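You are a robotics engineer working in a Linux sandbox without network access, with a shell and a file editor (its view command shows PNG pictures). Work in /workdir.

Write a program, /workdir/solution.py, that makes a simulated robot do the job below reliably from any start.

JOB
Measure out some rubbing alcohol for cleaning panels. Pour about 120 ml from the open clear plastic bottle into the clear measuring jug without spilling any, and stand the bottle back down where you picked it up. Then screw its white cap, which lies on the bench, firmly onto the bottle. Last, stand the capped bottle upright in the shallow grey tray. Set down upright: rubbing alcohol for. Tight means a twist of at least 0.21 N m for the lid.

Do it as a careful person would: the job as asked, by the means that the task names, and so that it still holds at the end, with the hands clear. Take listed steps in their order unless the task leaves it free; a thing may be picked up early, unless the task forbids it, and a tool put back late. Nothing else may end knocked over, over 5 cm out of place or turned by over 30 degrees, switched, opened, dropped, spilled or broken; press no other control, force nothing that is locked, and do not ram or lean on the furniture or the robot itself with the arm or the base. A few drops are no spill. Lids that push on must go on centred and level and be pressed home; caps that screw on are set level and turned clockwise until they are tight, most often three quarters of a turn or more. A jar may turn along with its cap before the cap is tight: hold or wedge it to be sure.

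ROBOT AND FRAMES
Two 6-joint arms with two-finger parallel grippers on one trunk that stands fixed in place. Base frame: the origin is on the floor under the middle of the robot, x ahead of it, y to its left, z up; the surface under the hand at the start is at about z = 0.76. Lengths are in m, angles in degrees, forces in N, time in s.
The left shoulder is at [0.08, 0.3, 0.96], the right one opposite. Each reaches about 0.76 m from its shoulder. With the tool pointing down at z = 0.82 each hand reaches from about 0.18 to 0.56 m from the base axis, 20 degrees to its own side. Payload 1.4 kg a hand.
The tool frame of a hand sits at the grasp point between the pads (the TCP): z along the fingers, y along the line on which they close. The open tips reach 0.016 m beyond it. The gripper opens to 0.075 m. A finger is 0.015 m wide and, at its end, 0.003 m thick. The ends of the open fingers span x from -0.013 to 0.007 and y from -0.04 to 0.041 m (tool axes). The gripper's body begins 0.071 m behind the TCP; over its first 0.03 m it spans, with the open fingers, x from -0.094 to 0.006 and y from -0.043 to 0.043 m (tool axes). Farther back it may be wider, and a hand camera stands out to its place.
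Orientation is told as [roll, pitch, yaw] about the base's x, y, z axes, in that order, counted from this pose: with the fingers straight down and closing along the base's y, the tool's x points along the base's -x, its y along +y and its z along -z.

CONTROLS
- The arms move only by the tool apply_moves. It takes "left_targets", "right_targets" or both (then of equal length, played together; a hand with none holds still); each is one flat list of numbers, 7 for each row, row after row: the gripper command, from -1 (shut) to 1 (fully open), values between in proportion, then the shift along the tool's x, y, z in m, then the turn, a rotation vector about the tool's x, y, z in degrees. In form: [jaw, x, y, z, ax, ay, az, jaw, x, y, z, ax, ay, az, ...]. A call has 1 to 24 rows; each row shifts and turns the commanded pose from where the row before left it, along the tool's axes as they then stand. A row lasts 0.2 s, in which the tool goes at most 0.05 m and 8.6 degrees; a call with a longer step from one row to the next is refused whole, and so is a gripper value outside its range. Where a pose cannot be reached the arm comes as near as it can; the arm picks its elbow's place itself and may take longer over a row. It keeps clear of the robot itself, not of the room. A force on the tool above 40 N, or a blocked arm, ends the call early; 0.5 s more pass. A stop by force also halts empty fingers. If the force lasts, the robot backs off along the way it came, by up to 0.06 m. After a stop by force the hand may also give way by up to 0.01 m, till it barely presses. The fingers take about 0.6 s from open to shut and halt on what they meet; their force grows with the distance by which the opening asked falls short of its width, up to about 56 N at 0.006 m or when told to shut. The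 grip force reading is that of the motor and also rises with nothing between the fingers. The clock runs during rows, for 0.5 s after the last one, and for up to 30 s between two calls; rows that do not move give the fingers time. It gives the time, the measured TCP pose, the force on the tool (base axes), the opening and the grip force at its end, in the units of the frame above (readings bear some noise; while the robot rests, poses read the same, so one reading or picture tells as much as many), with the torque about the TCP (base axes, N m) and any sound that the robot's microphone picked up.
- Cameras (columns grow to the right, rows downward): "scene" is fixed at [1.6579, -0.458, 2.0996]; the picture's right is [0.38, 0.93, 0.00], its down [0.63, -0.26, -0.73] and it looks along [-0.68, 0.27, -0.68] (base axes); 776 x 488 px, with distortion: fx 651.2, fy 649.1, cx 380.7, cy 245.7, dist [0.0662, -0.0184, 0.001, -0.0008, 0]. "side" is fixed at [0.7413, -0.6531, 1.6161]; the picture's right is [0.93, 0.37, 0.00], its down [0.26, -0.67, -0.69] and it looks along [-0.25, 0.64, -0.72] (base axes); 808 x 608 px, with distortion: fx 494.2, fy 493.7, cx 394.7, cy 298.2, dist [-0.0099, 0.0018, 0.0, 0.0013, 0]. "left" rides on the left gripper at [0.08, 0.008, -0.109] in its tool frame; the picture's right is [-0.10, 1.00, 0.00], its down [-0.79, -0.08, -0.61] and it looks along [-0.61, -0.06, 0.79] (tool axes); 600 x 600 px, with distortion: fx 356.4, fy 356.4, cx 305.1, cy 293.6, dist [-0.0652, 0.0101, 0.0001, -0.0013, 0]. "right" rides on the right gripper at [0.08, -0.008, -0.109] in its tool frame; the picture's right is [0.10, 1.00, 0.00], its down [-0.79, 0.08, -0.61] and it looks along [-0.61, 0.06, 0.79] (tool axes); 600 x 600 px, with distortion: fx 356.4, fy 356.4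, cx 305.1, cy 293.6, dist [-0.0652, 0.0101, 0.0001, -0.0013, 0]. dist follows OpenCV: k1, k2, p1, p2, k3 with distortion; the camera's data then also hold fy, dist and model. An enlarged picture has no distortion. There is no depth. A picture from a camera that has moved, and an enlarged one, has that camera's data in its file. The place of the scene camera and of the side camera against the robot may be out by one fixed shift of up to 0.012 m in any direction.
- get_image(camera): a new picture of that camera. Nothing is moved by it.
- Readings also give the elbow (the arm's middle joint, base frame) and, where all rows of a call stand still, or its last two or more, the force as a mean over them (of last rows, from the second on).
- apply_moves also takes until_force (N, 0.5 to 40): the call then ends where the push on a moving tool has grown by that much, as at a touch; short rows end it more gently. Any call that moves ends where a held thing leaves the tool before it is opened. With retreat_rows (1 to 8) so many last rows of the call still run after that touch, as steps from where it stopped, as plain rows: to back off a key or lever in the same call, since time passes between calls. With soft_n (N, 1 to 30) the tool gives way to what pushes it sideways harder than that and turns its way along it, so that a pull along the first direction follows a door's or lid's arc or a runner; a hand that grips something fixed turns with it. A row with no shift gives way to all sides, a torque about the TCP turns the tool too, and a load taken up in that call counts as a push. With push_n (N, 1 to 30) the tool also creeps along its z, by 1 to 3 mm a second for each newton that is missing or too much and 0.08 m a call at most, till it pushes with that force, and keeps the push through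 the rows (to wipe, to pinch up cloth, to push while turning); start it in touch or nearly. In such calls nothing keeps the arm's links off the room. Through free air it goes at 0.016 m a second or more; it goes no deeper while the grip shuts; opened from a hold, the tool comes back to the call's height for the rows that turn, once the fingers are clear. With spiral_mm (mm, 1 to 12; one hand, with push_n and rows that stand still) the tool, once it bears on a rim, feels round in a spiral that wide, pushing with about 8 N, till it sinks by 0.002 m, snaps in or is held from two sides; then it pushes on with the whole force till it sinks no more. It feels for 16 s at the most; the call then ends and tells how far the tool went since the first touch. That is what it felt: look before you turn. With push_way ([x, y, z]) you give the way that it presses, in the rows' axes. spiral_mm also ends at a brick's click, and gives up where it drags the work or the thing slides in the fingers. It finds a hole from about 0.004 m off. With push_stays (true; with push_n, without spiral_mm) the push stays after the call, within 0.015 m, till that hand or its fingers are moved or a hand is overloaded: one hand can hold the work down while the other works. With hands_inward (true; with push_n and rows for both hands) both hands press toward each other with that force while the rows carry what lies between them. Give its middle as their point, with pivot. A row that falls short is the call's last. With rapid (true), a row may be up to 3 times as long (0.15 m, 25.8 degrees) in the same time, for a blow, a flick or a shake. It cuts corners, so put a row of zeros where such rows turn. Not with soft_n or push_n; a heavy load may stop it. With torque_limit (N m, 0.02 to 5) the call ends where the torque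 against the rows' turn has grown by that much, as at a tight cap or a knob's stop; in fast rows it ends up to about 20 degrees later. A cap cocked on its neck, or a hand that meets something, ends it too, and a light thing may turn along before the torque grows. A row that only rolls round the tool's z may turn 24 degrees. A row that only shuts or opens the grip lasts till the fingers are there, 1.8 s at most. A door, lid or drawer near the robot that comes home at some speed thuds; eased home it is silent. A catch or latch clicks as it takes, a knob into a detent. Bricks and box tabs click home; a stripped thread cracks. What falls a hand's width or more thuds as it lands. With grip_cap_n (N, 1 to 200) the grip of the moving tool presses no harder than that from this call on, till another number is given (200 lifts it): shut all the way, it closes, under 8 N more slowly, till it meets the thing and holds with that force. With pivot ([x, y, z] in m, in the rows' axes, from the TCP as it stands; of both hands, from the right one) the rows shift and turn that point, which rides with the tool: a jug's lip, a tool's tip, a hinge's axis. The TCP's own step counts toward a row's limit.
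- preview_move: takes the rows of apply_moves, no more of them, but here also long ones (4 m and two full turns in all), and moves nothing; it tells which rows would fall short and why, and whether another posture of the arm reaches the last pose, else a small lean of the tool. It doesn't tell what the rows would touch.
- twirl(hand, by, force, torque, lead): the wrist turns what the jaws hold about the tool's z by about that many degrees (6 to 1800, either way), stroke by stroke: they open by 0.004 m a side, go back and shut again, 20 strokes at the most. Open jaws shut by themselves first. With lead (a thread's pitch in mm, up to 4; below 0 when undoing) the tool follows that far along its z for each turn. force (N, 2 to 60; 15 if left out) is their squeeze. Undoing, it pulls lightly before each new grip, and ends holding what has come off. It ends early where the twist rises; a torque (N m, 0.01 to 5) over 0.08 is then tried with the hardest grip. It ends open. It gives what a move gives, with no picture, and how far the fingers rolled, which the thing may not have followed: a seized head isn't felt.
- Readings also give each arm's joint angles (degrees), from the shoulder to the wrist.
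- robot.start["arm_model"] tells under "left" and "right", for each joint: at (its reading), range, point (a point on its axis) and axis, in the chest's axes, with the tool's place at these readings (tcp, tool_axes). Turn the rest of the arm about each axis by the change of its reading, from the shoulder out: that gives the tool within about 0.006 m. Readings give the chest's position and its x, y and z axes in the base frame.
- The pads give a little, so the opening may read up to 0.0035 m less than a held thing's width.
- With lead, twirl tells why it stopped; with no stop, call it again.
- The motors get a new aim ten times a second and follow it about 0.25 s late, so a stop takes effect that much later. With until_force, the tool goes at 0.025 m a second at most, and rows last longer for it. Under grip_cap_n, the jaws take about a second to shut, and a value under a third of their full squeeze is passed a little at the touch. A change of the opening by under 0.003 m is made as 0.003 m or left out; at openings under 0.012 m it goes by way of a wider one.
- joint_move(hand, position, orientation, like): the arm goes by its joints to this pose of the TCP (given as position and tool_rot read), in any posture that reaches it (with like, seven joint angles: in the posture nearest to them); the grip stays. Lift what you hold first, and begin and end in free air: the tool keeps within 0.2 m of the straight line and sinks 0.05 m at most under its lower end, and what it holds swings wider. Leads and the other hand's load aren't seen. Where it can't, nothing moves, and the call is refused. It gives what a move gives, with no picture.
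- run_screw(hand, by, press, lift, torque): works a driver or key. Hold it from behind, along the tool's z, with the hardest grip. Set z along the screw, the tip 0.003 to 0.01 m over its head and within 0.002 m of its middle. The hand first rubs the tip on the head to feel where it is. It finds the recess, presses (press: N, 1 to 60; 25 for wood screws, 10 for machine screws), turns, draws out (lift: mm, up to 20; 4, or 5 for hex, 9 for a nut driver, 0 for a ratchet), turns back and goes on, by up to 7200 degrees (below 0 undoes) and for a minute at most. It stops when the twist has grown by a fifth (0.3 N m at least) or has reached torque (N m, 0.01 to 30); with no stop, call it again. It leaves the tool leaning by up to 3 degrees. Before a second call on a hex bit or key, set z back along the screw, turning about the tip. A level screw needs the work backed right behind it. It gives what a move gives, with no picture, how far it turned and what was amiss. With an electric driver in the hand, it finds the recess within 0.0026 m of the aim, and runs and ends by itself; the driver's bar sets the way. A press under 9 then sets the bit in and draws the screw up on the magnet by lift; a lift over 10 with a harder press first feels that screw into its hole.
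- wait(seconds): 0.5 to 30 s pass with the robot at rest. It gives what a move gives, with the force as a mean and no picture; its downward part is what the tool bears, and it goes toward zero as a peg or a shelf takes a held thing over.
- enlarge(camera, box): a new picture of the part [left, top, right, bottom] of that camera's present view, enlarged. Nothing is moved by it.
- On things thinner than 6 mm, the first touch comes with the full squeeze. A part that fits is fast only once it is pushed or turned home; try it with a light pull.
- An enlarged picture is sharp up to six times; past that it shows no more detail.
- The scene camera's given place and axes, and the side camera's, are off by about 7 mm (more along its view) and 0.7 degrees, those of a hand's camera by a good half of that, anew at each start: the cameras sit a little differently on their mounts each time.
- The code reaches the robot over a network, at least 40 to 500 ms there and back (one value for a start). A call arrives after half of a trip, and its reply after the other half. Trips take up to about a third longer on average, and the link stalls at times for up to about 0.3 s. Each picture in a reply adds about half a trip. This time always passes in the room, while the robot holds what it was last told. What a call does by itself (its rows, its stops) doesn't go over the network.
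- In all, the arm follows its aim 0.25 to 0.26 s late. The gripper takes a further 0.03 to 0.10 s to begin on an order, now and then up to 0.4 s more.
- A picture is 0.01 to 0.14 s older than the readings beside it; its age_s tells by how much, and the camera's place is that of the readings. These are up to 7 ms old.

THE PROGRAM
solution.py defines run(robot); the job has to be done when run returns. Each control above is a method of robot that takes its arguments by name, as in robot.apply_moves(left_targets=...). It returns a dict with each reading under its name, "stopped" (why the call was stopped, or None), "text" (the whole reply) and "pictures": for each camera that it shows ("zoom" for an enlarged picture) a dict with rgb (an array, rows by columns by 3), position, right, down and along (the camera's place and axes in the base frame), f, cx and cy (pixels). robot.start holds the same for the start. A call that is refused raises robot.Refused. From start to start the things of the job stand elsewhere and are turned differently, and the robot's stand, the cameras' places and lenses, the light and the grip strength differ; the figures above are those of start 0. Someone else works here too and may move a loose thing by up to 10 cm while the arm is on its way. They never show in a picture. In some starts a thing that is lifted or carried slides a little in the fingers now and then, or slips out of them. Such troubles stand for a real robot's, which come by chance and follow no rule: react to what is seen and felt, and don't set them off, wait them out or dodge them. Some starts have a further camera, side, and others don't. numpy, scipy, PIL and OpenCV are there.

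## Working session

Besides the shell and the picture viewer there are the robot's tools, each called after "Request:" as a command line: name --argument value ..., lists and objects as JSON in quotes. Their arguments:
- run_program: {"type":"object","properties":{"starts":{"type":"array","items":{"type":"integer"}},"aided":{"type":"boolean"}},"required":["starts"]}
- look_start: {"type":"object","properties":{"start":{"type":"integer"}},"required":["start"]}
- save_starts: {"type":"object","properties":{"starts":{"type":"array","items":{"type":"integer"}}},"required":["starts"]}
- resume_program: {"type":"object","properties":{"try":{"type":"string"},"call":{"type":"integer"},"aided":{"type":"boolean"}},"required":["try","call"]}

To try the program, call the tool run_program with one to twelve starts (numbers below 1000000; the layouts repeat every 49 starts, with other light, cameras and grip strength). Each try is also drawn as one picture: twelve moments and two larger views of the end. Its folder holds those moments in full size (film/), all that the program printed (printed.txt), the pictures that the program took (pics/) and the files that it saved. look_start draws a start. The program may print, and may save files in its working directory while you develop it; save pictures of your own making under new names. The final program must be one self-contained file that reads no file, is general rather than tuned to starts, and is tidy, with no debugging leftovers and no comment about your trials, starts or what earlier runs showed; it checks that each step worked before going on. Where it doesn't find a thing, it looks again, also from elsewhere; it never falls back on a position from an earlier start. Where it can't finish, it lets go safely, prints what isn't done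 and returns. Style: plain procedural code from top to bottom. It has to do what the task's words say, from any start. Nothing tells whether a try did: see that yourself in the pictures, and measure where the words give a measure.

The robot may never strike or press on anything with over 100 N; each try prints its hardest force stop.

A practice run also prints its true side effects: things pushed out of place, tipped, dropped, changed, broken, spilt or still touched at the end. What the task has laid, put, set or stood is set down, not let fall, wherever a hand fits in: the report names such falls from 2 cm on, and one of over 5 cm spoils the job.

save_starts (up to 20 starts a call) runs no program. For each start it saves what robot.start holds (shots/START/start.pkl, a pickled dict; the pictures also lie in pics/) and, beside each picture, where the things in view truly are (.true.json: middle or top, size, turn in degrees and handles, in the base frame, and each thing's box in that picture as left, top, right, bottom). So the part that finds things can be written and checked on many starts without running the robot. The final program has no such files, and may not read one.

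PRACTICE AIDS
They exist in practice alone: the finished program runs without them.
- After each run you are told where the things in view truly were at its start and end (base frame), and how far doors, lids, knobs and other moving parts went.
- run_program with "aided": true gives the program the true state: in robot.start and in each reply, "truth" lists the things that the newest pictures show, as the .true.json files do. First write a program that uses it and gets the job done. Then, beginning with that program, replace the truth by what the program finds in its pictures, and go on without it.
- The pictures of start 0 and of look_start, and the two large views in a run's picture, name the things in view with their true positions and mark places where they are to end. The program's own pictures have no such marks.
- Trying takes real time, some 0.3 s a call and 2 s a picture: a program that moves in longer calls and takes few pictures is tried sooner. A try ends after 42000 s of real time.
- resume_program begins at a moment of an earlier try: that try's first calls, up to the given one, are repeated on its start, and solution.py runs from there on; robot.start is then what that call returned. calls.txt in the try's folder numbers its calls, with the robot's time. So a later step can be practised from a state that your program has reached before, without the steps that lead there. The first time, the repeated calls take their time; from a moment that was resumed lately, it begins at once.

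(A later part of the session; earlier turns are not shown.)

```bash
cd /workdir && cat parts/a_base.py parts/b_move.py parts/c_cam.py
```

```text
"""Pour 120 ml from the bottle into the jug, stand the bottle back, cap it, stand it in the tray."""
from functools import lru_cache
from itertools import product

import cv2
import numpy as np
from scipy.optimize import least_squares, minimize
from scipy.spatial.distance import cdist
from scipy.spatial.transform import Rotation

# Lengths are in m, angles in degrees, volumes in ml.
BENCH = 0.76                        # height of the bench top
RIB = 0.0142                        # pitch of the mat's ribs, which run along y
UP = np.array([0.0, 0.0, 1.0])
TOOL_DOWN = np.diag([-1.0, 1.0, -1.0])
JOINTS = [0, 1, 3, 4, 5, 6]         # the six real joints among the seven that are read
ELBOW = (20, 155)                   # the elbow is neither stretched nor folded beyond this
JAW = 0.075                         # widest opening
TRAY = np.array([0.15, 0.12, 0.035])  # half length, half width, height
TRAY_FLOOR = 0.004
JUG_RIM, JUG_FLOOR = 0.145, 0.004   # heights over the jug's foot
LIP = 0.158                         # height of the bottle
CAP_HOME = 0.146                    # height over the bottle's foot of the rim of a cap that is screwed down
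DOSE = 120.0


class Setback(Exception):
    """Something is not as a step needs it; the step has to be begun again."""


# ---------------------------------------------------------------- geometry

def unit(v):
    v = np.asarray(v, float)
    return v / np.linalg.norm(v, axis=-1, keepdims=True)


def spin(vector):
    """Rotation matrix of a rotation vector in radians."""
    return cv2.Rodrigues(np.asarray(vector, float))[0]


def spin_of(R):
    """Rotation vector, in radians, of a rotation matrix."""
    return Rotation.from_matrix(R).as_rotvec()


def turn(axis, degrees):
    return spin(unit(axis) * np.radians(degrees))


def angle_between(a, b):
    return np.degrees(np.arccos(np.clip(unit(a) @ unit(b), -1, 1)))


def swing(a, b):
    """The least rotation that takes direction a to direction b."""
    axis = np.cross(unit(a), unit(b))
    return turn(axis, angle_between(a, b)) if np.linalg.norm(axis) > 1e-9 else np.eye(3)


def heading(degrees):
    return np.array([np.cos(np.radians(degrees)), np.sin(np.radians(degrees)), 0.0])


def bearing(v):
    return np.degrees(np.arctan2(v[1], v[0]))


def aim(azimuth, pitch, roll=0.0):
    """Tool axes with the fingers toward an azimuth, so many degrees below the level."""
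    return turn(UP, azimuth) @ turn([0, 1, 0], pitch - 90) @ TOOL_DOWN @ turn(UP, roll)


def blend(a, b, step=0.02, step_angle=5.0):
    """Poses on the straight way from pose a (left out) to pose b."""
    w = spin_of(b[1] @ a[1].T)
    n = max(1, int(np.ceil(max(np.linalg.norm(b[0] - a[0]) / step, np.degrees(np.linalg.norm(w)) / step_angle))))
    return [(a[0] + (b[0] - a[0]) * k / n, spin(w * k / n) @ a[1]) for k in range(1, n + 1)]


# ---------------------------------------------------------------- arm model
# The readings come from the motors, so each arm gets a model of its errors that is fitted to
# pictures of the mat. All poses below are true poses unless they are called "read".

# The posture with the hand hanging before the shoulder. In it the TCP lies where it is read.
HOME = np.array([0.0, 26.3, 92.0, 61.5, 89.6, 0.0])
# Likely values and spreads of: joint offsets, sag per N m, tilt of the arm's foot, error of the TCP
# in that posture, and turn of the camera on its mount.
LIKELY_ERRORS = np.r_[[0, 0, 0.7, 0, 0, 0], [0.05, 0.03, 0.25, 0.6], np.radians([0, -1.3, 0]), [0] * 6]
ERROR_SPREADS = np.r_[[0.4, 0.5, 0.6, 3.0, 2.0, 4.0], [0.02, 0.04, 0.12, 0.3], np.radians([0.15, 0.35, 0.1]),
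                      [0.002] * 3, np.radians([0.3] * 3)]
LINK_WEIGHTS = np.array([12.0, 9.0, 4.0, 3.5, 6.0])


def read_pose(reply, hand):
    R = Rotation.from_euler("xyz", reply[hand + "_tool_rot"], degrees=True).as_matrix() @ TOOL_DOWN
    return np.array(reply[hand + "_position"]), R


def camera_axes(picture):
    return Rotation.from_matrix(np.c_[picture["right"], picture["down"], picture["along"]]).as_matrix()


def make_arm(robot, hand):
    model, chest = robot.start["arm_model"][hand], np.array(robot.start["chest position"])
    axes = unit(np.array(model["axis"])[JOINTS])
    arm = {"robot": robot, "hand": hand, "side": 1 if hand == "left" else -1, "jaw": 1.0,
           "at": np.array(model["at"])[JOINTS], "range": np.array(model["range"])[JOINTS],
           "points": np.array(model["point"])[JOINTS] + chest, "axes": axes,
           "tcp": np.array(model["tcp"]) + chest,
           "tool": Rotation.from_matrix(np.array(model["tool_axes"]).T).as_matrix(),
           "levelled": [], "mount_shift": np.zeros(3), "held": None, "reply": robot.start}
    p, R = read_pose(robot.start, hand)
    picture = robot.start["pictures"][hand]
    arm["mount_read"] = (R.T @ (picture["position"] - p), R.T @ camera_axes(picture))
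    arm["lens"] = {key: picture[key] for key in ("f", "fy", "cx", "cy", "dist")}
    arm["width"] = len(picture["rgb"])
    arm["sent"] = joints_now(arm)
    set_errors(arm, np.zeros(len(ERROR_SPREADS)))
    return arm


def chain(arm, q):
    """The TCP's pose, and the joints' points and axes, of a faultless arm."""
    R, t, points, axes = np.eye(3), np.zeros(3), [], []
    for point, axis, angle in zip(arm["points"], arm["axes"], np.radians(q - arm["at"])):
        points.append(R @ point + t)
        axes.append(R @ axis)
        R = R @ spin(axis * angle)
        t = points[-1] - R @ point
    return R @ arm["tcp"] + t, R @ arm["tool"], np.array(points), np.array(axes)


def sag_torques(arm, q):
    """Torque of the links' weight on joints 2 to 5."""
    p, R, points, axes = chain(arm, q)
    middles = np.vstack([(points[1:4] + points[2:5]) / 2, points[5], p + R @ [-0.044, 0, -0.09]])
    levers = np.array([LINK_WEIGHTS[i - 1:] @ (middles[i - 1:] - points[i]) for i in range(1, 5)])
    return levers[:, 0] * axes[1:5, 1] - levers[:, 1] * axes[1:5, 0]


def joint_errors(arm, q):
    return arm["offsets"] + np.r_[0, arm["sag"] * sag_torques(arm, q), 0]


def set_errors(arm, x):
    e = LIKELY_ERRORS + x * ERROR_SPREADS
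    arm.update(errors=x, offsets=e[:6], sag=e[6:10], foot=spin(e[10:13]))
    arm["shift"] = chain(arm, HOME)[0] + e[13:16] - arm["foot"] @ chain(arm, HOME + joint_errors(arm, HOME))[0]
    arm["mount"] = (spin(e[16:19]) @ (arm["mount_read"][0] + arm["mount_shift"]), spin(e[16:19]) @ arm["mount_read"][1])


def true_pose(arm, q):
    p, R = chain(arm, q + joint_errors(arm, q))[:2]
    return arm["foot"] @ p + arm["shift"], arm["foot"] @ R


def solve_chain(arm, p, R, q, offsets):
    """Joint readings that, with these offsets, bring the chain to a pose; and by how much they miss."""
    for _ in range(30):
        at, axes_now, points, axes = chain(arm, q + offsets)
        miss = np.r_[p - at, 0.2 * cv2.Rodrigues(R @ axes_now.T)[0][:, 0]]
        if miss @ miss < 1e-9:
            break
        J = np.r_[np.cross(axes, at - points).T, 0.2 * axes.T]
        dq = np.degrees(J.T @ np.linalg.solve(J @ J.T + 2e-5 * np.eye(6), miss))
        moved = np.clip(q + dq * min(1, 30 / np.abs(dq).max()), arm["range"][:, 0], arm["range"][:, 1])
        if np.abs(moved - q).max() < 0.002:
            break
        q = moved
    return q, np.linalg.norm(miss)


def joints_for(arm, pose, q=None, spare=2.0):
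    """Joint readings for a true pose, or None if it is out of reach."""
    q = HOME if q is None else q
    p, R = arm["foot"].T @ (pose[0] - arm["shift"]), arm["foot"].T @ pose[1]
    for _ in range(2):
        q, miss = solve_chain(arm, p, R, q, joint_errors(arm, q))
        if miss > 0.004:
            return None
    left = min(*(q - arm["range"][:, 0]), *(arm["range"][:, 1] - q), q[2] - ELBOW[0], ELBOW[1] - q[2])
    return q if miss < 0.0003 and left >= spare else None


def joints_now(arm):
    q = np.array(arm["reply"][arm["hand"] + "_joint angles"])[JOINTS]
    return solve_chain(arm, *read_pose(arm["reply"], arm["hand"]), q, 0)[0]


def pose_now(arm):
    return true_pose(arm, joints_now(arm))


def camera_at(arm, pose):
    return pose[0] + pose[1] @ arm["mount"][0], pose[1] @ arm["mount"][1]


def calibrate(arm):
    """Fit the arm's errors to all of its pictures that were levelled on the mat."""
    def misfit(x):
        set_errors(arm, x)
        rows = [x]
        for q, height, axes, weights in arm["levelled"]:
            C, A = camera_at(arm, true_pose(arm, q))
            r = weights @ np.r_[spin_of(axes @ A.T), height - C[2]]
            rows.append(r / (1 + r @ r / 9) ** 0.25)
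        return np.concatenate(rows)
    set_errors(arm, least_squares(misfit, arm["errors"], max_nfev=12, ftol=1e-3).x)


# ---------------------------------------------------------------- moving
# The joints are soft, so the command leads the arm. arm["sent"] is the posture last commanded.

def gap(arm):
    return arm["reply"][arm["hand"] + "_finger_gap"]


def take_reply(arm, reply):
    """Note the newest readings, and make sure that both hands still have what they held."""
    arm["reply"] = arm["other"]["reply"] = reply
    for each in (arm, arm["other"]):
        held = each["held"]
        if held and gap(each) < held["width"] - 0.008:
            each["held"] = None
            raise Setback(f"the {held['name']} slipped out of the fingers")


def wait(arm, seconds):
    take_reply(arm, arm["robot"].wait(seconds=seconds))


def lead_now(arm):
    return arm["sent"] - joints_now(arm)


def stand_easy(arm):
    """Command the pose in which the arm stands."""
    hand, reply, arm["sent"] = arm["hand"], arm["reply"], joints_now(arm)
    take_reply(arm, arm["robot"].joint_move(hand=hand, position=reply[hand + "_position"],
                                            orientation=reply[hand + "_tool_rot"], like=reply[hand + "_joint angles"]))


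def command(arm, postures, **options):
    """Command these postures, one row each. Returns whether a torque limit ended the move."""
    p, R = chain(arm, arm["sent"])[:2]
    rows = []
    for q in postures:
        for p_next, R_next in blend((p, R), chain(arm, q)[:2], 0.048, 8.4):
            rows.append((q, [arm["jaw"], *(R.T @ (p_next - p)), *np.degrees(spin_of(R.T @ R_next))]))
            p, R = p_next, R_next
    for first in range(0, len(rows), 24):
        batch = rows[first:first + 24]
        targets = {arm["hand"] + "_targets": [float(v) for _, row in batch for v in row]}
        arm["reply"] = reply = arm["robot"].apply_moves(**targets, **options)
        arm["sent"] = joints_now(arm) if reply["stopped"] else batch[-1][0]
        take_reply(arm, reply)
        if reply["stopped"]:
            if "torque_limit" in options and "torque" in reply["stopped"]:
                return True
            raise Setback(reply["stopped"])
        if "out of reach" in reply["text"] or np.abs(lead_now(arm)).max() > 7:
            stand_easy(arm)
            if np.abs(postures[-1] - arm["sent"]).max() > 7:
                raise Setback(f"the {arm['hand']} arm does not get where it is sent")
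            break
    return False


def play(arm, postures, **options):
    """Take the arm through postures; the command keeps the lead that it has."""
    return command(arm, np.array(postures) + lead_now(arm), **options)


def postures_along(arm, poses, q=None, spare=0.5):
    """Postures for one pose after another, or None if any is out of reach."""
    postures = []
    for pose in poses:
        q = joints_for(arm, pose, q, spare)
        if q is None:
            return None
        postures.append(q)
    return postures


def follow(arm, poses, **options):
    postures = postures_along(arm, poses, joints_now(arm))
    if postures is None:
        raise Setback(f"the {arm['hand']} hand cannot reach where it has to go")
    return play(arm, postures, **options)


def move(arm, pose, step=0.015):
    """Move the tool on a straight line."""
    follow(arm, blend(pose_now(arm), pose, step))


def settle(arm, pose, within=0.0015, tries=3):
    """Take out what the joints' friction and sag have left of the way to a pose."""
    for _ in range(tries):
        p, R = pose_now(arm)
        if np.linalg.norm(p - pose[0]) < within and np.linalg.norm(spin_of(R @ pose[1].T)) < 0.015:
            break
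        move(arm, pose, 0.008)


def joint_line(arm, q_from, q_to, step=0.03, step_angle=7.0):
    """Postures on the straight way in joint space, close enough together to be rows."""
    coarse = [chain(arm, q_from + (q_to - q_from) * k / 6)[:2] for k in range(7)]
    n = 6 * max(max(np.linalg.norm(b[0] - a[0]) / step, np.degrees(np.linalg.norm(spin_of(b[1] @ a[1].T))) / step_angle)
                for a, b in zip(coarse, coarse[1:]))
    n = max(1, int(np.ceil(n)))
    return [q_from + (q_to - q_from) * k / n for k in range(1, n + 1)]


def set_jaw(arm, opening, **options):
    arm["jaw"] = float(np.clip(2 * opening / JAW - 1, -1, 1))
    command(arm, [arm["sent"]] * 4, **options)


# ---------------------------------------------------------------- pictures
# A view is a picture with its camera's true place C and axes A (columns: right, down, along).

def rays(view, pixels):
    """Directions, in the camera's axes, of these pixels."""
    K = np.array([[view["f"], 0, view["cx"]], [0, view["fy"], view["cy"]], [0, 0, 1]])
    flat = cv2.undistortPoints(np.asarray(pixels, float).reshape(-1, 1, 2), K, view["dist"]).reshape(-1, 2)
    return np.c_[flat, np.ones(len(flat))]


def project(view, points):
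    """Pixels of points; those behind the camera or far outside its field land far off the picture."""
    d = (np.asarray(points) - view["C"]) @ view["A"]
    depth = np.maximum(d[..., 2], 1e-6)
    x, y = d[..., 0] / depth, d[..., 1] / depth
    r2 = x * x + y * y
    k1, k2, p1, p2 = view["dist"][:4]
    scale = 1 + k1 * r2 + k2 * r2 * r2
    u = view["cx"] + view["f"] * (x * scale + 2 * p1 * x * y + p2 * (r2 + 2 * x * x))
    v = view["cy"] + view["fy"] * (y * scale + 2 * p2 * x * y + p1 * (r2 + 2 * y * y))
    return np.where((r2 < 3)[..., None], np.stack([u, v], -1), -5000.0)


def make_view(picture):
    return {"rgb": np.asarray(picture["rgb"]), "f": picture["f"], "fy": picture.get("fy", picture["f"]),
            "cx": picture["cx"], "cy": picture["cy"], "dist": np.asarray(picture.get("dist", np.zeros(5)), float),
            "C": np.asarray(picture["position"], float), "A": camera_axes(picture)}


def rib_direction(view, shade, usable):
    """The direction in which the mat's ribs seem to run, and the pixels that show ribs."""
    smooth = cv2.GaussianBlur(shade, (0, 0), 0.8)
    gx, gy = cv2.Scharr(smooth, -1, 1, 0) / 32, cv2.Scharr(smooth, -1, 0, 1) / 32
    a, b, c = (cv2.GaussianBlur(t, (0, 0), 3) for t in (gx * gx, gx * gy, gy * gy))
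    picked = np.zeros_like(usable)
    picked[4:-4:3, 4:-4:3] = True
    picked &= usable & (np.hypot(a - c, 2 * b) > 0.6 * (a + c + 1e-5))
    if picked.sum() < 600:
        return None, None
    across = 0.5 * np.arctan2(2 * b, a - c)[picked]
    pixels, along = np.argwhere(picked)[:, ::-1], np.c_[-np.sin(across), np.cos(across)]
    normals = unit(np.cross(rays(view, pixels - along), rays(view, pixels + along)) @ view["A"].T)
    direction = np.array([0.0, 1.0, 0.0])
    for width in (0.2, 0.15, 0.1, 0.07, 0.05, 0.03, 0.03, 0.03):
        weight = np.clip(1 - (normals @ direction / width) ** 2, 0, 1) ** 2
        direction = np.linalg.eigh((normals * weight[:, None]).T @ normals)[1][:, 0]
        direction = direction * np.sign(direction[1])
    agree = np.zeros_like(shade)
    agree[picked] = weight > 0.3
    return direction, usable & (cv2.blur(agree, (15, 15)) > 0.6 / 9)


def level_on_mat(view, doubt):
    """The camera's height and axes, and their weights, as the mat's evenly spaced ribs give them; or None."""
    grey = view["rgb"].mean(2).astype(np.float32)
    shade = np.log(grey + 10)
    directions = rays(view, np.argwhere(grey >= 0)[:, ::-1]).reshape(*grey.shape, 3)
    usable = (unit(directions) @ view["A"][2] < -0.3) & (cv2.dilate(cv2.blur(grey, (7, 7)), np.ones((7, 7))) < 135)
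    direction, ribs = rib_direction(view, shade, usable)
    if direction is None or ribs.sum() < 9000:
        return None
    A = swing(direction, [0, 1, 0]) @ view["A"]
    ripple = np.clip(shade - cv2.GaussianBlur(shade, (0, 0), 8), -0.25, 0.25)[ribs]
    d = directions[ribs] @ A.T
    profile, bins = np.histogram(np.arctan2(d[:, 0], -d[:, 2]), np.arange(-1.3, 1.3, 0.002), weights=ripple)
    angles, profile = bins[:-1][profile != 0] + 0.001, profile[profile != 0]

    def power(phases, weights):
        wave = np.exp(2j * np.pi / RIB * phases)
        return sum(np.abs(w @ weights) ** 2 for w in (wave, wave * wave, wave * wave * wave))

    heights = view["C"][2] - BENCH + np.arange(-0.003, 0.003, 0.0005 / doubt) * doubt
    tilts = np.radians(np.arange(-doubt, doubt, 0.15))
    powers = np.array([power(heights[:, None] * np.tan(angles + tilt), profile) for tilt in tilts])
    i, j = np.unravel_index(powers.argmax(), powers.shape)
    A = spin([0, -tilts[i], 0]) @ A
    every = max(1, len(ripple) // 25000)
    d, ripple = directions[ribs][::every] @ A.T, ripple[::every]

    def blur(x):
        turned = d @ spin(x[:3] * 0.003).T
        return -power((heights[j] + x[3] * 0.001) * turned[:, 0] / -turned[:, 2], ripple) / len(ripple) / (ripple @ ripple)

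    best = minimize(blur, np.zeros(4), method="BFGS", options={"gtol": 1e-4})
    if -best.fun < 0.15:
        return None
    h = heights[j]
    x, y = (h * d[:, :2] / -d[:, 2:]).T
    slopes = np.c_[x * y / h, -h - x * x / h, -y, x / h, np.ones(len(x))] * ripple[:, None]
    scale = np.array([0.0002, 0.0005, 0.0002, 0.0005])
    spread = np.linalg.inv(slopes.T @ slopes / (ripple @ ripple))[:4, :4] * np.outer(scale, scale)
    weights = np.linalg.inv(np.linalg.cholesky(spread + np.diag([0.0017, 0.0017, 0.0017, 0.0005]) ** 2))
    return BENCH + h + best.x[3] * 0.001, spin(best.x[:3] * 0.003) @ A, weights


def place_view(arm, view):
    """Give a view the place that the arm's model, as it now stands, finds for it."""
    C, A = camera_at(arm, true_pose(arm, view["q"]))
    view["C"], view["A"] = C + A @ view["offset"], A @ view["crop"]
    return view


def look(arm, box=None):
    """A view from the hand's camera, enlarged if a box is given."""
    robot, hand, q = arm["robot"], arm["hand"], joints_now(arm)
    shift, axes = arm["mount_read"]
    reply = robot.get_image(camera=hand) if box is None else robot.enlarge(camera=hand, box=[int(v) for v in box])
    view = make_view(reply["pictures"][hand if box is None else "zoom"])
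    if box is None:
        R = view["A"] @ axes.T
        q = solve_chain(arm, view["C"] - R @ shift, R, q, 0)[0]
    p, R = chain(arm, q)[:2]
    view.update(q=q, hand=hand, offset=(view["C"] - p - R @ shift) @ R @ axes, crop=(R @ axes).T @ view["A"],
                free=np.ones(view["rgb"].shape[:2], np.uint8))
    return place_view(arm, view)


def look_closely(arm, point, radius):
    """An enlarged view of a ball of this radius round a point."""
    C, A = camera_at(arm, pose_now(arm))
    half = np.clip(arm["lens"]["f"] * radius / ((point - C) @ A[:, 2]), 50, 280)
    u, v = np.clip(project({**arm["lens"], "C": C, "A": A}, point), half, arm["width"] - 1 - half)
    return look(arm, [u - half, v - half, u + half, v + half])


def look_at_bench(arm):
    """A whole view with the robot masked out. It also refines the arm's model."""
    view = look(arm)
    levelled = level_on_mat(view, 10.0 if len(arm["levelled"]) < 3 else 2.0)
    if levelled:
        arm["levelled"].append((view["q"], *levelled))
        calibrate(arm)
        place_view(arm, view)
    view["free"] = free_pixels(view, np.vstack([robot_balls(arm, view["q"]), robot_balls(arm["other"])]))
    return view


def free_pixels(view, balls):
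    """Which pixels the robot doesn't cover."""
    free = np.full(view["rgb"].shape[:2], 255, np.uint8)
    depths = (balls[:, :3] - view["C"]) @ view["A"][:, 2]
    for (u, v), depth, radius in zip(project(view, balls[:, :3]), depths, balls[:, 3]):
        if depth > 0.02 and u > -4000:
            cv2.circle(free, (int(u), int(v)), int(view["f"] * (radius + 0.004) / depth), 0, -1)
    return free
```

```bash
cd /workdir && cat parts/h_pour.py
```

```text
# ---------------------------------------------------------------- pouring

# For each tilt of the bottle: the height of its lip over the jug's rim, and how far the lip lies beyond the
# jug's middle. Whatever runs down the outside of the bottle drips into the jug.
TILTS = [0, 30, 45, 60, 70, 80, 90, 115]
LIP_HEIGHTS = [0.187, 0.177, 0.157, 0.127, 0.1, 0.074, 0.053, 0.048]
LIP_SHIFTS = [0.0, 0.025, 0.04, 0.025, 0.006, 0.0, -0.002, -0.004]
MOST_TILT = 110


def pouring_pose(grip, jug, way, tilt):
    """The hand's pose with the bottle tilted over the jug. A way is the azimuths of the tilt and of the hand."""
    toward = heading(way[0])
    lip = jug + (JUG_RIM + np.interp(tilt, TILTS, LIP_HEIGHTS)) * UP + np.interp(tilt, TILTS, LIP_SHIFTS) * toward
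    axis = turn(np.cross(UP, toward), tilt) @ UP
    return holding_pose(grip, way[1], lip - LIP * axis, axis)


def plan_pour(arm, room, grip):
    """A way in which this hand can tilt the bottle over the jug, or None."""
    jug = room["jug"]["foot"]
    radial = bearing(jug - arm["points"][0])

    def options():
        for across in (75, 60, 90, 105, 45):
            for sense in (-arm["side"], arm["side"]):
                way = (radial + sense * across, radial + sense * (across - 42))
                poses = [pouring_pose(grip, jug, way, tilt) for tilt in range(0, MOST_TILT + 1, 10)]
                postures = postures_along(arm, poses, spare=5)
                if postures:
                    yield clearance(arm, room, postures, "bottle"), way

    return first_good(options(), 0.008, 0.002)


def tilt_bottle(arm, jug, way, tilt, rate):
    """Tilt the bottle from where it is, at so many degrees a second."""
    now = angle_between(held_place(arm)[1], UP)
    tilts = np.linspace(now, tilt, int(np.ceil(abs(tilt - now) / (0.2 * rate))) + 1)[1:]
    follow(arm, [pouring_pose(arm["held"], jug, way, each) for each in tilts])


def wall_shades(view, foot):
    """The jug's near wall, unrolled: rows from its floor up in steps of a quarter of a millimetre."""
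    depth, angle = np.mgrid[-0.002:0.036:0.00025, -60:60:120j]
    radius, angle = 0.048 + 0.0735 * depth, np.radians(angle + bearing(view["C"] - foot))
    points = foot + np.stack([radius * np.cos(angle), radius * np.sin(angle), JUG_FLOOR + depth], -1)
    return shade_at(view, project(view, points), 1.0).mean(-1)


def volume_in(view, empty, foot):
    """How much is in the jug. Through the wall the liquid shows as a bright band; a thin layer reads as 0."""
    profile = np.median(wall_shades(view, foot) - wall_shades(empty, foot), axis=1)
    rows = np.arange(20, len(profile) - 10)
    steps = np.array([profile[row - 6:row].mean() - profile[row:row + 6].mean() for row in rows])
    depth = (rows[steps.argmax()] - 0.5) * 0.00025 - 0.002
    return 1e6 * np.pi * depth * (0.048 + 0.037 * depth) ** 2 if steps.max() > 0.04 else 0.0


def look_at_jug(watcher, gauge):
    return volume_in(look_closely(watcher, gauge["aim"], 0.075), gauge["empty"], gauge["foot"])


def make_gauge(watcher, jug):
    """What it takes to read the level: the empty jug's picture and exact place, and the time that a reading takes."""
    gauge = {"aim": jug + 0.025 * UP}
    gauge["empty"] = look_closely(watcher, gauge["aim"], 0.075)
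    gauge["foot"] = fit_outline(gauge["empty"], "jug foot", jug, UP, [0.005, 0.008, 0.003, 0, 0],
                                [0.002, 0.002, 0.0015, 0.001, 0.001])[0]
    wait(watcher, 0.5)
    began = watcher["reply"]["t"]
    for _ in range(3):
        look_at_jug(watcher, gauge)
    wait(watcher, 0.5)
    gauge["period"] = (watcher["reply"]["t"] - began - 1.0) / 3.6
    return gauge


def let_flow(arm, jug, way, gauge, volume, tilt):
    """Keep the bottle tilted until the dose is about to be in the jug. Returns the tilt at which it ended."""
    tilt_bottle(arm, jug, way, tilt, 16)
    readings, clock = [], arm["reply"]["t"]
    while True:
        clock += gauge["period"]
        readings.append((clock, max(look_at_jug(arm["other"], gauge), volume)))
        recent = [each for each in readings if each[0] > clock - 3 and each[1] > 0]
        times, volumes = np.array(recent or [(clock, 0)]).T
        rate = np.clip(np.polyfit(times - clock, volumes, 1)[0], 0, 30) if np.ptp(times) > 0.7 else 10.0
        level = np.mean(volumes + rate * (clock - times))
        if level + rate * (1.5 * gauge["period"] + 0.6) > DOSE:
            return tilt
        if clock > arm["reply"]["t"] + 1.6 and (level == 0 or rate < (9 if level < 80 else 4)):
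            if tilt >= MOST_TILT:
                return tilt
            tilt = min(tilt + 2.5, MOST_TILT)
            tilt_bottle(arm, jug, way, tilt, 13)
            clock = arm["reply"]["t"]


def bring_to_jug(arm, room):
    """Take the bottle over the jug, and the other hand to where it sees the jug's wall. Returns the way to tilt."""
    watcher = arm["other"]
    for _ in range(3):
        way = plan_pour(arm, room, arm["held"])
        if way is None:
            break
        go_to(arm, room, pouring_pose(arm["held"], room["jug"]["foot"], way, 0))
        go(watcher, room, viewing_posture(watcher, room, "jug"))
        if still_there(watcher, room, "jug"):
            return way
        rest(watcher, room)
    raise Setback("the hand cannot tilt the bottle over the jug")


def pour(arms, room, job):
    """Pour the dose into the jug, while the other hand's camera watches the level."""
    if "volume" in job:
        return
    able = (arm for arm in arms if plan_grasp(arm, room, "bottle") and plan_pour(arm, room, GRIPS["bottle"][0]))
    arm = next(able, None)
    if arm is None:
        raise Setback("neither hand can both take the bottle and tilt it over the jug")
    pick_up(arm, room, "bottle")
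    job.setdefault("home", arm["held"]["stood"])
    way = bring_to_jug(arm, room)
    watcher, jug = arm["other"], room["jug"]["foot"]
    check_held(arm)
    try:
        tilt_bottle(arm, jug, way, 60, 20)
        check_held(arm)
        settle(arm, pouring_pose(arm["held"], jug, way, 60), 0.003)
        gauge = make_gauge(watcher, jug)
        tilt, job["volume"] = 92, 0.0
        for _ in range(3):
            tilt = let_flow(arm, jug, way, gauge, job["volume"], tilt) - 3
            tilt_bottle(arm, jug, way, 50, 35)
            wait(arm, 2)
            job["volume"] = look_at_jug(watcher, gauge)
            if job["volume"] > DOSE - 9:
                break
    finally:
        if arm["held"]:
            tilt_bottle(arm, jug, way, 0, 25)
            wait(arm, 1)
    rest(watcher, room)
    print(f"About {job['volume']:.0f} ml are in the jug.")


def stand_back(arms, room, job):
    """Stand the bottle where it was picked up."""
    carry_bottle(arms, room, job["home"])
```

```bash
cd /workdir && cat parts/d_room.py parts/e_find.py
```

```text
# ---------------------------------------------------------------- room to move
# The robot's parts and what it holds are balls (x, y, z, radius). The things on the bench are sets
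# of upright posts (x, y, radius, height). room[name] is the foot and the azimuth of a thing that
# stands in a known place.

POSTS = {"bottle": [(0, 0, 0.031, 0.125), (0, 0, 0.018, 0.164)],
         "cap": [(0, 0, 0.016, 0.016)],
         "jug": [(0, 0, 0.062, 0.147), (-0.058, 0, 0.014, 0.147), (0.083, 0, 0.02, 0.142)],
         "tray": [(a * (TRAY[0] - 0.006), b * (TRAY[1] - 0.006), 0.008, TRAY[2])
                  for k in np.linspace(-1, 1, 21) for a, b in ((k, 1), (k, -1), (1, k), (-1, k))]}


def balls_between(a, b, radius, spacing=0.02):
    n = int(np.ceil(np.linalg.norm(np.subtract(b, a)) / spacing)) + 1
    return np.c_[np.linspace(a, b, n), np.full(n, radius)]


@lru_cache(maxsize=None)
def hand_balls(opening):
    """The hand in its tool axes."""
    balls = [balls_between((-0.044, 0, -0.095), (-0.044, 0, -0.19), 0.029),
             balls_between((0.0, 0, -0.13), (0.07, 0, -0.122), 0.008),
             balls_between((0.087, -0.006, -0.119), (0.087, 0.006, -0.119), 0.021)]
    for y in (-0.031, 0.0, 0.031):
        balls.append(balls_between((-0.082, y, -0.078), (-0.006, y, -0.078), 0.014))
    for side in (-1, 1):
        for x, z, thick in ((-0.006, 0.014, 0.003), (-0.018, 0.0, 0.006), (-0.036, -0.02, 0.010),
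                            (-0.055, -0.04, 0.019), (-0.081, -0.06, 0.028)):
            y = side * (opening + thick) / 2
            balls.append(balls_between((x, y, z), (0.007 - thick / 2, y, z), thick / 2 + 0.001, 0.012))
    return np.vstack(balls)


def load_balls(held):
    """What a hand holds, in its tool axes."""
    if held is None:
        return np.zeros((0, 4))
    if held["name"] == "cap":
        balls = np.array([(0, 0, 0.012, 0.018)])
    else:
        balls = np.vstack([balls_between((0, 0, 0.032), (0, 0, 0.108), 0.032), [(0, 0, 0.15, 0.02)],
                           [(*(0.024 * heading(a) + 0.009 * UP), 0.009) for a in range(0, 360, 45)]])
    return placed(balls, (held["foot"], swing(UP, held["axis"])))


def placed(balls, pose):
    return np.c_[pose[0] + balls[:, :3] @ pose[1].T, balls[:, 3]]


def robot_balls(arm, q=None):
    """An arm with its hand and what it holds, in a posture or as it stands."""
    q = joints_now(arm) if q is None else q
    p, R, points, axes = chain(arm, q + joint_errors(arm, q))
    hand = np.vstack([hand_balls(round(gap(arm), 3)), load_balls(arm["held"])])
    balls = np.vstack([balls_between(points[1], points[2], 0.042, 0.04), balls_between(points[2], points[3], 0.04, 0.03),
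                       balls_between(points[3], points[4] + 0.028 * axes[4], 0.04, 0.03), placed(hand, (p, R))])
    return placed(balls, (arm["shift"], arm["foot"]))


def posts_of(name, place):
    """A thing's posts as x, y, radius and the height of their tops."""
    posts = np.array(POSTS[name])
    middles = place["foot"] + posts[:, :2] @ turn(UP, place["azimuth"]).T[:2]
    return np.c_[middles[:, :2], posts[:, 2], middles[:, 2] + posts[:, 3]]


def room_round(balls, room, others, without=None):
    """The least distance from these balls to the things on the bench, to other balls and to the bench.

    The bench's height is well known, so the hand may come closer to it than to the rest.
    """
    distances = [balls[:, 2] - BENCH + 0.015, (cdist(balls[:, :3], others[:, :3]) - others[:, 3]).min(1)]
    for name, place in room.items():
        if name != without:
            posts = posts_of(name, place)
            beside = np.maximum(cdist(balls[:, :2], posts[:, :2]) - posts[:, 2], 0)
            distances.append(np.hypot(beside, np.maximum(balls[:, 2:3] - posts[:, 3], 0)).min(1))
    return (np.min(distances, 0) - balls[:, 3]).min()


def clearance(arm, room, postures, without=None):
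    balls = np.vstack([robot_balls(arm, q) for q in postures])
    trunk = [balls_between((0.09, -0.4, 0.81), (0.09, 0.4, 0.81), 0.06, 0.04), balls_between((0, 0, 0.8), (0, 0, 1.3), 0.1, 0.05)]
    return room_round(balls, room, np.vstack([robot_balls(arm["other"]), *trunk]), without)


def first_good(options, enough, least):
    """Of (clearance, option) pairs, the first option that is clear enough, else the clearest; or None."""
    best = (least, None)
    for pair in options:
        if pair[0] >= enough:
            return pair[1]
        best = max(best, pair, key=lambda each: each[0])
    return best[1]


def rest_posture(arm):
    return joints_for(arm, (np.array([0.32, 0.36 * arm["side"], 1.08]), aim(-20 * arm["side"], 60)))


def raised(arm, q, height):
    """A posture above this one, in which the arm and its load are at least so high over the bench."""
    p, R = true_pose(arm, q)
    balls = robot_balls(arm, q)
    rise = max(0, BENCH + height - (balls[:, 2] - balls[:, 3]).min())
    outward = heading(bearing(p - arm["points"][0]))
    for back in (0, 0.04, 0.08, 0.12, 0.16, -0.04):
        above = joints_for(arm, (p + rise * UP - back * outward, R), q)
        if above is not None:
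            return above
    return q


def go(arm, room, goal):
    """Take the arm to a posture by the lowest way that is free."""
    start = joints_now(arm)
    ends = clearance(arm, room, [start, goal])
    detours = [[]]
    for height in (0.07, 0.12, 0.2):
        above_start, above_goal = raised(arm, start, height), raised(arm, goal, height)
        detours += [[above_start], [above_goal], [above_start, above_goal]]
    if arm["held"] is None:
        detours.append([above_start, rest_posture(arm), above_goal])

    def leg(a, b):
        if arm["held"] is None:
            return joint_line(arm, a, b)
        return postures_along(arm, blend(true_pose(arm, a), true_pose(arm, b), 0.016), a) or joint_line(arm, a, b, 0.016)

    def ways():
        for detour in detours:
            stops = [start, *detour, goal]
            way = [q for a, b in zip(stops, stops[1:]) for q in leg(a, b)]
            yield clearance(arm, room, way), way

    way = first_good(ways(), min(0.03, ends - 0.2 * abs(ends)), min(0.008, ends - 0.003))
    if way is None:
        raise Setback(f"the {arm['hand']} arm has no free way")
    play(arm, way)


def go_to(arm, room, pose):
    goal = joints_for(arm, pose)
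    if goal is None:
        raise Setback(f"the {arm['hand']} hand cannot reach where it has to go")
    go(arm, room, goal)
    settle(arm, pose, 0.003)


def rest(arm, room):
    go(arm, room, rest_posture(arm))


def back_out(arm, room, name):
    """Take the open hand straight away from a thing."""
    p, R = pose_now(arm)
    back = -heading(bearing(R[:, 2]))
    ways = [postures_along(arm, blend((p, R), (p + a * back + b * UP, R), 0.012), joints_now(arm))
            for a, b in ((0.075, 0.035), (0.06, 0.07), (0.03, 0.1), (0, 0.11), (0.04, 0.04))]
    way = first_good(((clearance(arm, room, way[1:], name), way) for way in ways if way), 0.016, -1)
    if way:
        play(arm, way)


# ---------------------------------------------------------------- finding things
# A round thing is known by its outline, a table of probes. Each probe compares the picture just
# inside and just outside of an edge. Its columns: height, radius, angle from the side that faces the
# camera (nan on a silhouette), side of the silhouette, slope of the wall, kind of edge, weight.

# The inside is brighter, is darker, is seen through plastic, is the mat seen through plastic, or just differs.
BRIGHT, DARK, VEIL, HAZE, ANY = range(5)


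def arc(z, radius, first, last, n, kind, weight=1.0):
    return [(z, radius, np.radians(a), 0, 0, kind, weight) for a in np.linspace(first, last, n)]


def flanks(z0, r0, z1, r1, n, kind, weight=1.0):
    return [(z, r, np.nan, side, (r1 - r0) / (z1 - z0), kind, weight)
            for side in (-1, 1) for z, r in np.linspace((z0, r0), (z1, r1), n)]


OUTLINES = {name: np.array(probes) for name, probes in {
    "cap": arc(0.0005, 0.016, -75, 75, 9, BRIGHT) + arc(0.0155, 0.0156, 105, 255, 9, BRIGHT)
    + flanks(0.003, 0.016, 0.013, 0.016, 3, BRIGHT),
    "bottle": flanks(0.038, 0.031, 0.092, 0.031, 8, BRIGHT) + arc(0.034, 0.031, -70, 70, 10, BRIGHT)
    + arc(0.096, 0.031, 110, 250, 10, BRIGHT, 0.7) + arc(0.142, 0.0162, 0, 340, 18, BRIGHT, 0.5)
    + arc(0.142, 0.0128, 0, 340, 18, DARK, 0.3) + flanks(0.006, 0.031, 0.028, 0.031, 3, VEIL, 0.5),
    "jug": flanks(0.006, 0.0502, 0.12, 0.0585, 14, VEIL, 0.7) + arc(0.145, 0.06, 100, 260, 16, VEIL, 0.7)
    + arc(0.0, 0.0495, -75, 75, 14, HAZE) + arc(0.004, 0.048, 80, 280, 18, HAZE),
    "near bottle": flanks(0.007, 0.0302, 0.03, 0.0302, 5, ANY) + flanks(0.037, 0.031, 0.093, 0.031, 11, ANY)
    + flanks(0.112, 0.0302, 0.122, 0.0231, 3, ANY, 0.7) + arc(0.0022, 0.028, -60, 60, 10, ANY, 0.7)
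    + arc(0.0332, 0.031, -65, 65, 14, ANY) + arc(0.0967, 0.031, -65, 65, 14, ANY),
    "near cap": arc(0.0, 0.0161, -80, 80, 24, BRIGHT) + arc(0.0162, 0.015, 110, 250, 16, BRIGHT)
    + flanks(0.002, 0.01635, 0.008, 0.01635, 6, BRIGHT),
    "neck": arc(0.1401, 0.0158, -70, 70, 20, ANY) + arc(0.141, 0.016, 75, 105, 7, ANY) + arc(0.141, 0.016, 255, 285, 7, ANY)
    + arc(0.1416, 0.0158, 110, 250, 18, ANY, 0.7) + arc(0.1417, 0.0126, -60, 60, 12, ANY, 0.5)
    + flanks(0.147, 0.013, 0.156, 0.013, 5, ANY, 0.7),
    "jug foot": arc(0.0, 0.0495, -70, 70, 20, BRIGHT) + arc(JUG_FLOOR, 0.048, -70, 70, 20, BRIGHT)
    + flanks(0.006, 0.0502, 0.05, 0.0535, 8, VEIL),
}.items()}
SURE = {"bottle": 0.2, "cap": 0.38, "jug": 0.17, "tray": 0.26,     # the least scores that count as seen
        "near bottle": 0.25, "near cap": 0.3, "neck": 0.25}
RANDOM = np.random.default_rng(0)


def shade_at(view, pixels, blur):
    """Log colours at these pixels, blurred by so many pixels."""
    level = max(0, int(round(2 * np.log2(blur / 0.6))))
    shades = view.setdefault("shades", {})
    if level not in shades:
        shades[level] = cv2.GaussianBlur(np.log(view["rgb"].astype(np.float32) + 12), (0, 0), 0.6 * 2 ** (level / 2))
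    return cv2.remap(shades[level], pixels.astype(np.float32), None, cv2.INTER_LINEAR, borderMode=cv2.BORDER_REPLICATE)


def seen_at(view, pixels):
    return cv2.remap(view["free"], pixels.astype(np.float32), None, cv2.INTER_NEAREST) > 0


def edge_votes(view, points, tangents, kinds, reach):
    """How well each edge shows (-1 to 1), and whether it is in sight. The inside lies left of the tangent."""
    inward = reach * unit(np.cross(view["C"] - points, tangents))
    inner, outer = project(view, points + inward), project(view, points - inward)
    seen = seen_at(view, inner) & seen_at(view, outer)
    if not seen.any():
        return np.zeros(seen.shape), seen
    blur = 0.22 * np.median(np.linalg.norm(inner[seen] - outer[seen], axis=1))
    inside, outside = shade_at(view, inner, blur), shade_at(view, outer, blur)
    step = (inside - outside).mean(-1)
    dim = np.tanh((4.95 - outside.mean(-1)) / 0.15)
    bluer = np.tanh((inside - outside) @ [-20, 0, 20]) * np.exp(-step * step * 2)
    veil, haze = step * dim / 0.2, step / 0.3
    middle, beside = (inner + outer) / 2, (inner - outer)[..., ::-1] * [0.5, -0.5]
    across = np.linalg.norm(inside - outside, axis=-1)
    along = 1.5 * np.linalg.norm(shade_at(view, middle + beside, blur) - shade_at(view, middle - beside, blur), axis=-1)
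    votes = np.choose(kinds, [step / (np.abs(step) + 0.35), -step / (np.abs(step) + 0.35),
                              1.2 * veil / (1 + veil * veil) + 0.3 * bluer,
                              (1.2 * haze / (1 + haze * haze) + 0.3 * bluer) * (dim + 1) / 2,
                              (across - along) / (across + along + 0.05)])
    return votes * seen, seen


def outline_edges(view, outline, bases, axes):
    """For each base point and axis, the points and tangents of an outline's probes."""
    z, r, angle, side, slope = outline.T[:5]
    to_camera = view["C"] - bases
    height = (to_camera * axes).sum(1, keepdims=True)
    away = np.linalg.norm(to_camera - height * axes, axis=1, keepdims=True)
    u = ((to_camera - height * axes) / away)[:, None]
    w = np.cross(axes[:, None], u)
    angle = np.where(side == 0, angle, side * np.arccos(np.clip((r + slope * (height - z)) / away, -1, 1)))[..., None]
    out = np.cos(angle) * u + np.sin(angle) * w
    points = bases[:, None] + z[:, None] * axes[:, None] + r[:, None] * out
    tangents = np.where(side[:, None] == 0, np.cos(angle) * w - np.sin(angle) * u,
                        side[:, None] * (axes[:, None] + slope[:, None] * out))
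    return points, tangents


def outline_score(views, outline, bases, axes, reach):
    """For each base point and axis, how well the outline shows in the views; and in how many views' worth."""
    axes, weights = np.broadcast_to(axes, bases.shape), outline[:, 6] / outline[:, 6].sum()
    votes, seen = np.sum([np.array(edge_votes(view, *outline_edges(view, outline, bases, axes), outline[:, 5].astype(int), reach))
                          @ weights for view in views], 0)
    return votes / (seen + 0.15 * len(views)), seen


def close_in(score, spans, reaches, samples=300):
    """The numbers, each within about its span of zero, that score best as the probes' reach narrows."""
    tried = RANDOM.normal(size=(3 * samples, len(spans))) * spans * 0.6
    for reach in reaches:
        scores = score(tried, reach)
        top = tried[np.argsort(-scores)[:samples // 8]]
        a, b, c = top[RANDOM.integers(len(top), size=(3, samples))]
        tried = np.vstack([top, a + RANDOM.uniform(0.1, 0.8, (samples, 1)) * (b - c)])
    return top[0], scores.max()


def find_standing(views, name, near=None, within=0.0):
    """The foot of a round thing that stands on the bench, anywhere or near a place, and how well it shows."""
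    outline = OUTLINES[name]
    if near is None:
        spots = np.mgrid[0.26:0.80:0.009, -0.66:0.62:0.009].reshape(2, -1).T
    else:
        spots = np.mgrid[-within:within + 0.001:0.006, -within:within + 0.001:0.006].reshape(2, -1).T + near[:2]
    spots = np.c_[spots, np.full(len(spots), BENCH)]
    scores = outline_score(views, outline[::2] if near is None else outline, spots, UP, 0.007)[0]
    found = []
    while len(found) < 3 and scores.max() > -1:
        spot = spots[scores.argmax()]
        scores[np.linalg.norm(spots - spot, axis=1) < 0.025] = -1
        shift, score = close_in(lambda x, reach: outline_score(views, outline, spot + x @ np.eye(2, 3), UP, reach)[0],
                                [0.009, 0.009], [0.004, 0.003, 0.002, 0.002], 100)
        found.append((spot + shift @ np.eye(2, 3), score))
    return max(found, key=lambda each: each[1])


def find_handle(views, jug):
    """The azimuth of the jug's handle, told by the red numbers of the scale, which lie 84 degrees before it."""
    azimuths = np.arange(0, 360, 3)
    heights = np.array([0.0345, 0.05, 0.065, 0.079, 0.0935, 0.1065, 0.1195])
    outward = np.array([heading(azimuth - 84) for azimuth in azimuths])
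    points = jug + outward[:, None] * (0.0495 + 0.0735 * heights)[:, None] + heights[:, None] * UP
    scores = np.zeros(len(azimuths))
    for view in views:
        pixels = project(view, points)
        redness, seen = shade_at(view, pixels, 0.9) @ [1, -1, 0], seen_at(view, pixels)
        ripple = np.tanh(np.diff(redness) * [-1, 1, -1, 1, -1, 1] / 0.05)
        scores += (ripple * seen[:, 1:] * seen[:, :-1]).sum(1)
    return azimuths[sum(np.roll(scores, k) for k in (-2, -1, 0, 1, 2)).argmax()]


def tray_score(views, places, reach):
    """For each place (x, y, azimuth), how well the tray's outline shows in the views."""
    steps = np.linspace(-0.75, 0.75, 6)
    spots = np.array([(k, step) for k in (1, -1) for step in steps] + [(step, k) for k in (1, -1) for step in steps])
    turns = np.exp(1j * np.radians(places[:, 2:]))
    rim, out = places[:, :2] @ [[1], [1j]] + turns * (spots * TRAY[:2] @ [1, 1j]), turns * (np.fix(spots) @ [1, 1j])
    rim, out = (np.stack([z.real, z.imag, 0 * z.real], -1) for z in (rim, out))
    votes, seen = 0, 0
    for view in views:
        facing = ((view["C"] - rim) * out).sum(-1, keepdims=True) > 0
        points = rim + BENCH * UP + np.where(facing, -0.005 * out, TRAY[2] * UP)
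        view_votes, view_seen = edge_votes(view, points, np.cross(UP, out), BRIGHT, reach)
        votes, seen = votes + view_votes.mean(1), seen + view_seen.mean(1)
    return votes / (seen + 0.15 * len(views))


def find_tray(views, near=None, within=0.0):
    """The tray's place (x, y, azimuth), anywhere or near a place, and how well it shows."""
    if near is None:
        places = np.mgrid[0.3:0.74:0.025, -0.66:0.62:0.025, 0:180:10].reshape(3, -1).T
    else:
        places = np.mgrid[-within:within + 0.001:0.015, -within:within + 0.001:0.015, -30:31:6].reshape(3, -1).T + near
    place = places[tray_score(views, places, 0.02).argmax()]
    found = []
    for first in (place, place + [0, 0, 90]):
        shift, score = close_in(lambda x, reach: tray_score(views, first + x, reach), [0.04, 0.04, 8],
                                [0.02, 0.012, 0.008, 0.005, 0.004])
        found.append((first + shift, score))
    return max(found, key=lambda each: each[1])


def find(views, name, near=None):
    """Where a thing stands, anywhere or as far from a place as it may have been moved; None if it isn't seen."""
    if name == "tray":
        place, score = find_tray(views, near and np.r_[near["foot"][:2], near["azimuth"]], 0.12)
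        foot, azimuth = np.r_[place[:2], BENCH], place[2]
    else:
        foot, score = find_standing(views, name, near and near["foot"], 0.12)
        azimuth = find_handle(views, foot) if name == "jug" else 0.0
    return {"foot": foot, "azimuth": azimuth} if score > SURE[name] else None


def nearest_edges(view, points, tangents, reach):
    """The picture's strongest edges within reach of these probes: their places, normals and weights."""
    normals, steps = unit(np.cross(view["C"] - points, tangents)), np.linspace(-reach, reach, 41)
    pixels = project(view, points + steps[:, None, None] * normals)
    slopes = np.linalg.norm(np.gradient(np.exp(shade_at(view, pixels, 0.85)), axis=0), axis=-1)
    slopes /= np.linalg.norm(pixels[1] - pixels[0], axis=-1) + 1e-9
    best = (slopes * np.exp(-0.5 * (steps / reach) ** 2)[:, None]).argmax(0)
    weights = slopes.max(0) / (slopes.max(0) + 10) * (best % 40 > 0) * seen_at(view, pixels).all(0)
    return points + steps[best, None] * normals, normals, weights


def fit_outline(view, name, foot, axis, spans, reaches):
    """The foot and axis of a round thing that is seen from near by, and how well it shows.

    The spans tell how far the guess may be out: sideways, in depth, along the axis, and in the lean of the axis
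    (radians) sideways and in depth. Each rough fit is drawn onto the nearest edges, and the best one is kept.
    """
    outline, spans = OUTLINES[name], np.array(spans) + 1e-9
    sideways = unit(np.cross(axis, view["C"] - foot))
    frame = np.array([sideways, np.cross(axis, sideways), axis])

    def moved(x):
        shifts = np.atleast_2d(x) * spans
        axes = unit(axis + shifts[:, 3:] @ frame[:2])
        return foot + shifts[:, :3] @ frame - outline[:, 0].mean() * (axes - axis), axes

    def score(x, reach):
        return outline_score([view], outline, *moved(x), reach)[0] - 0.01 * np.square(x).sum(-1)

    def probes(x):
        return [each[0] for each in outline_edges(view, outline, *moved(x))]

    def snapped(x):
        for reach in reaches[-1] * np.array([3, 2, 1.2, 0.8]):
            edges, normals, weights = nearest_edges(view, *probes(x), reach)
            weights *= 4 * outline[:, 6] / reach
            x = least_squares(lambda x: np.r_[((probes(x)[0] - edges) * normals).sum(1) * weights, 0.5 * x],
                              x, loss="cauchy", max_nfev=6).x
        return x

    fits = [snapped(x) for x in [np.zeros(5), *(close_in(score, np.ones(5), reaches[skip:], 400)[0] for skip in range(3))]]
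    scores = score(np.array(fits), 0.6 * reaches[-1])
    feet, axes = moved(fits[scores.argmax()])
    return feet[0], axes[0], scores.max()


def fit_mount(arm, views):
    """Find where the camera sits on the hand from the outline of the open fingers in its views."""
    corners = np.array([(-0.0493, 0.0405, -0.0285), (-0.0086, 0.0381, 0.0155), (0.005, 0.0381, 0.0155),
                        (0.005, 0.0404, 0.0155), (0.0067, 0.0467, -0.0195), (0.0067, 0.0616, -0.0535)])
    probes = np.array([(a + (b - a) * (k + 0.5) / n, b - a)
                       for a, b, n in zip(corners, corners[1:], (8, 2, 2, 6, 6)) for k in range(n)])
    points, tangents = np.vstack([probes, probes * [1, -1, 1]]).transpose(1, 0, 2)
    on_hand = [{**view, "C": arm["mount_read"][0], "A": arm["mount_read"][1], "free": np.ones_like(view["free"])}
               for view in views]

    def score(shifts, reach):
        return np.mean([edge_votes(view, points - shifts[:, None], tangents, ANY, reach)[0] for view in on_hand], (0, 2))

    arm["mount_shift"] = close_in(score, [0.008] * 3, [0.004, 0.003, 0.002, 0.0012, 0.0008, 0.0006, 0.0006])[0]
    calibrate(arm)
```

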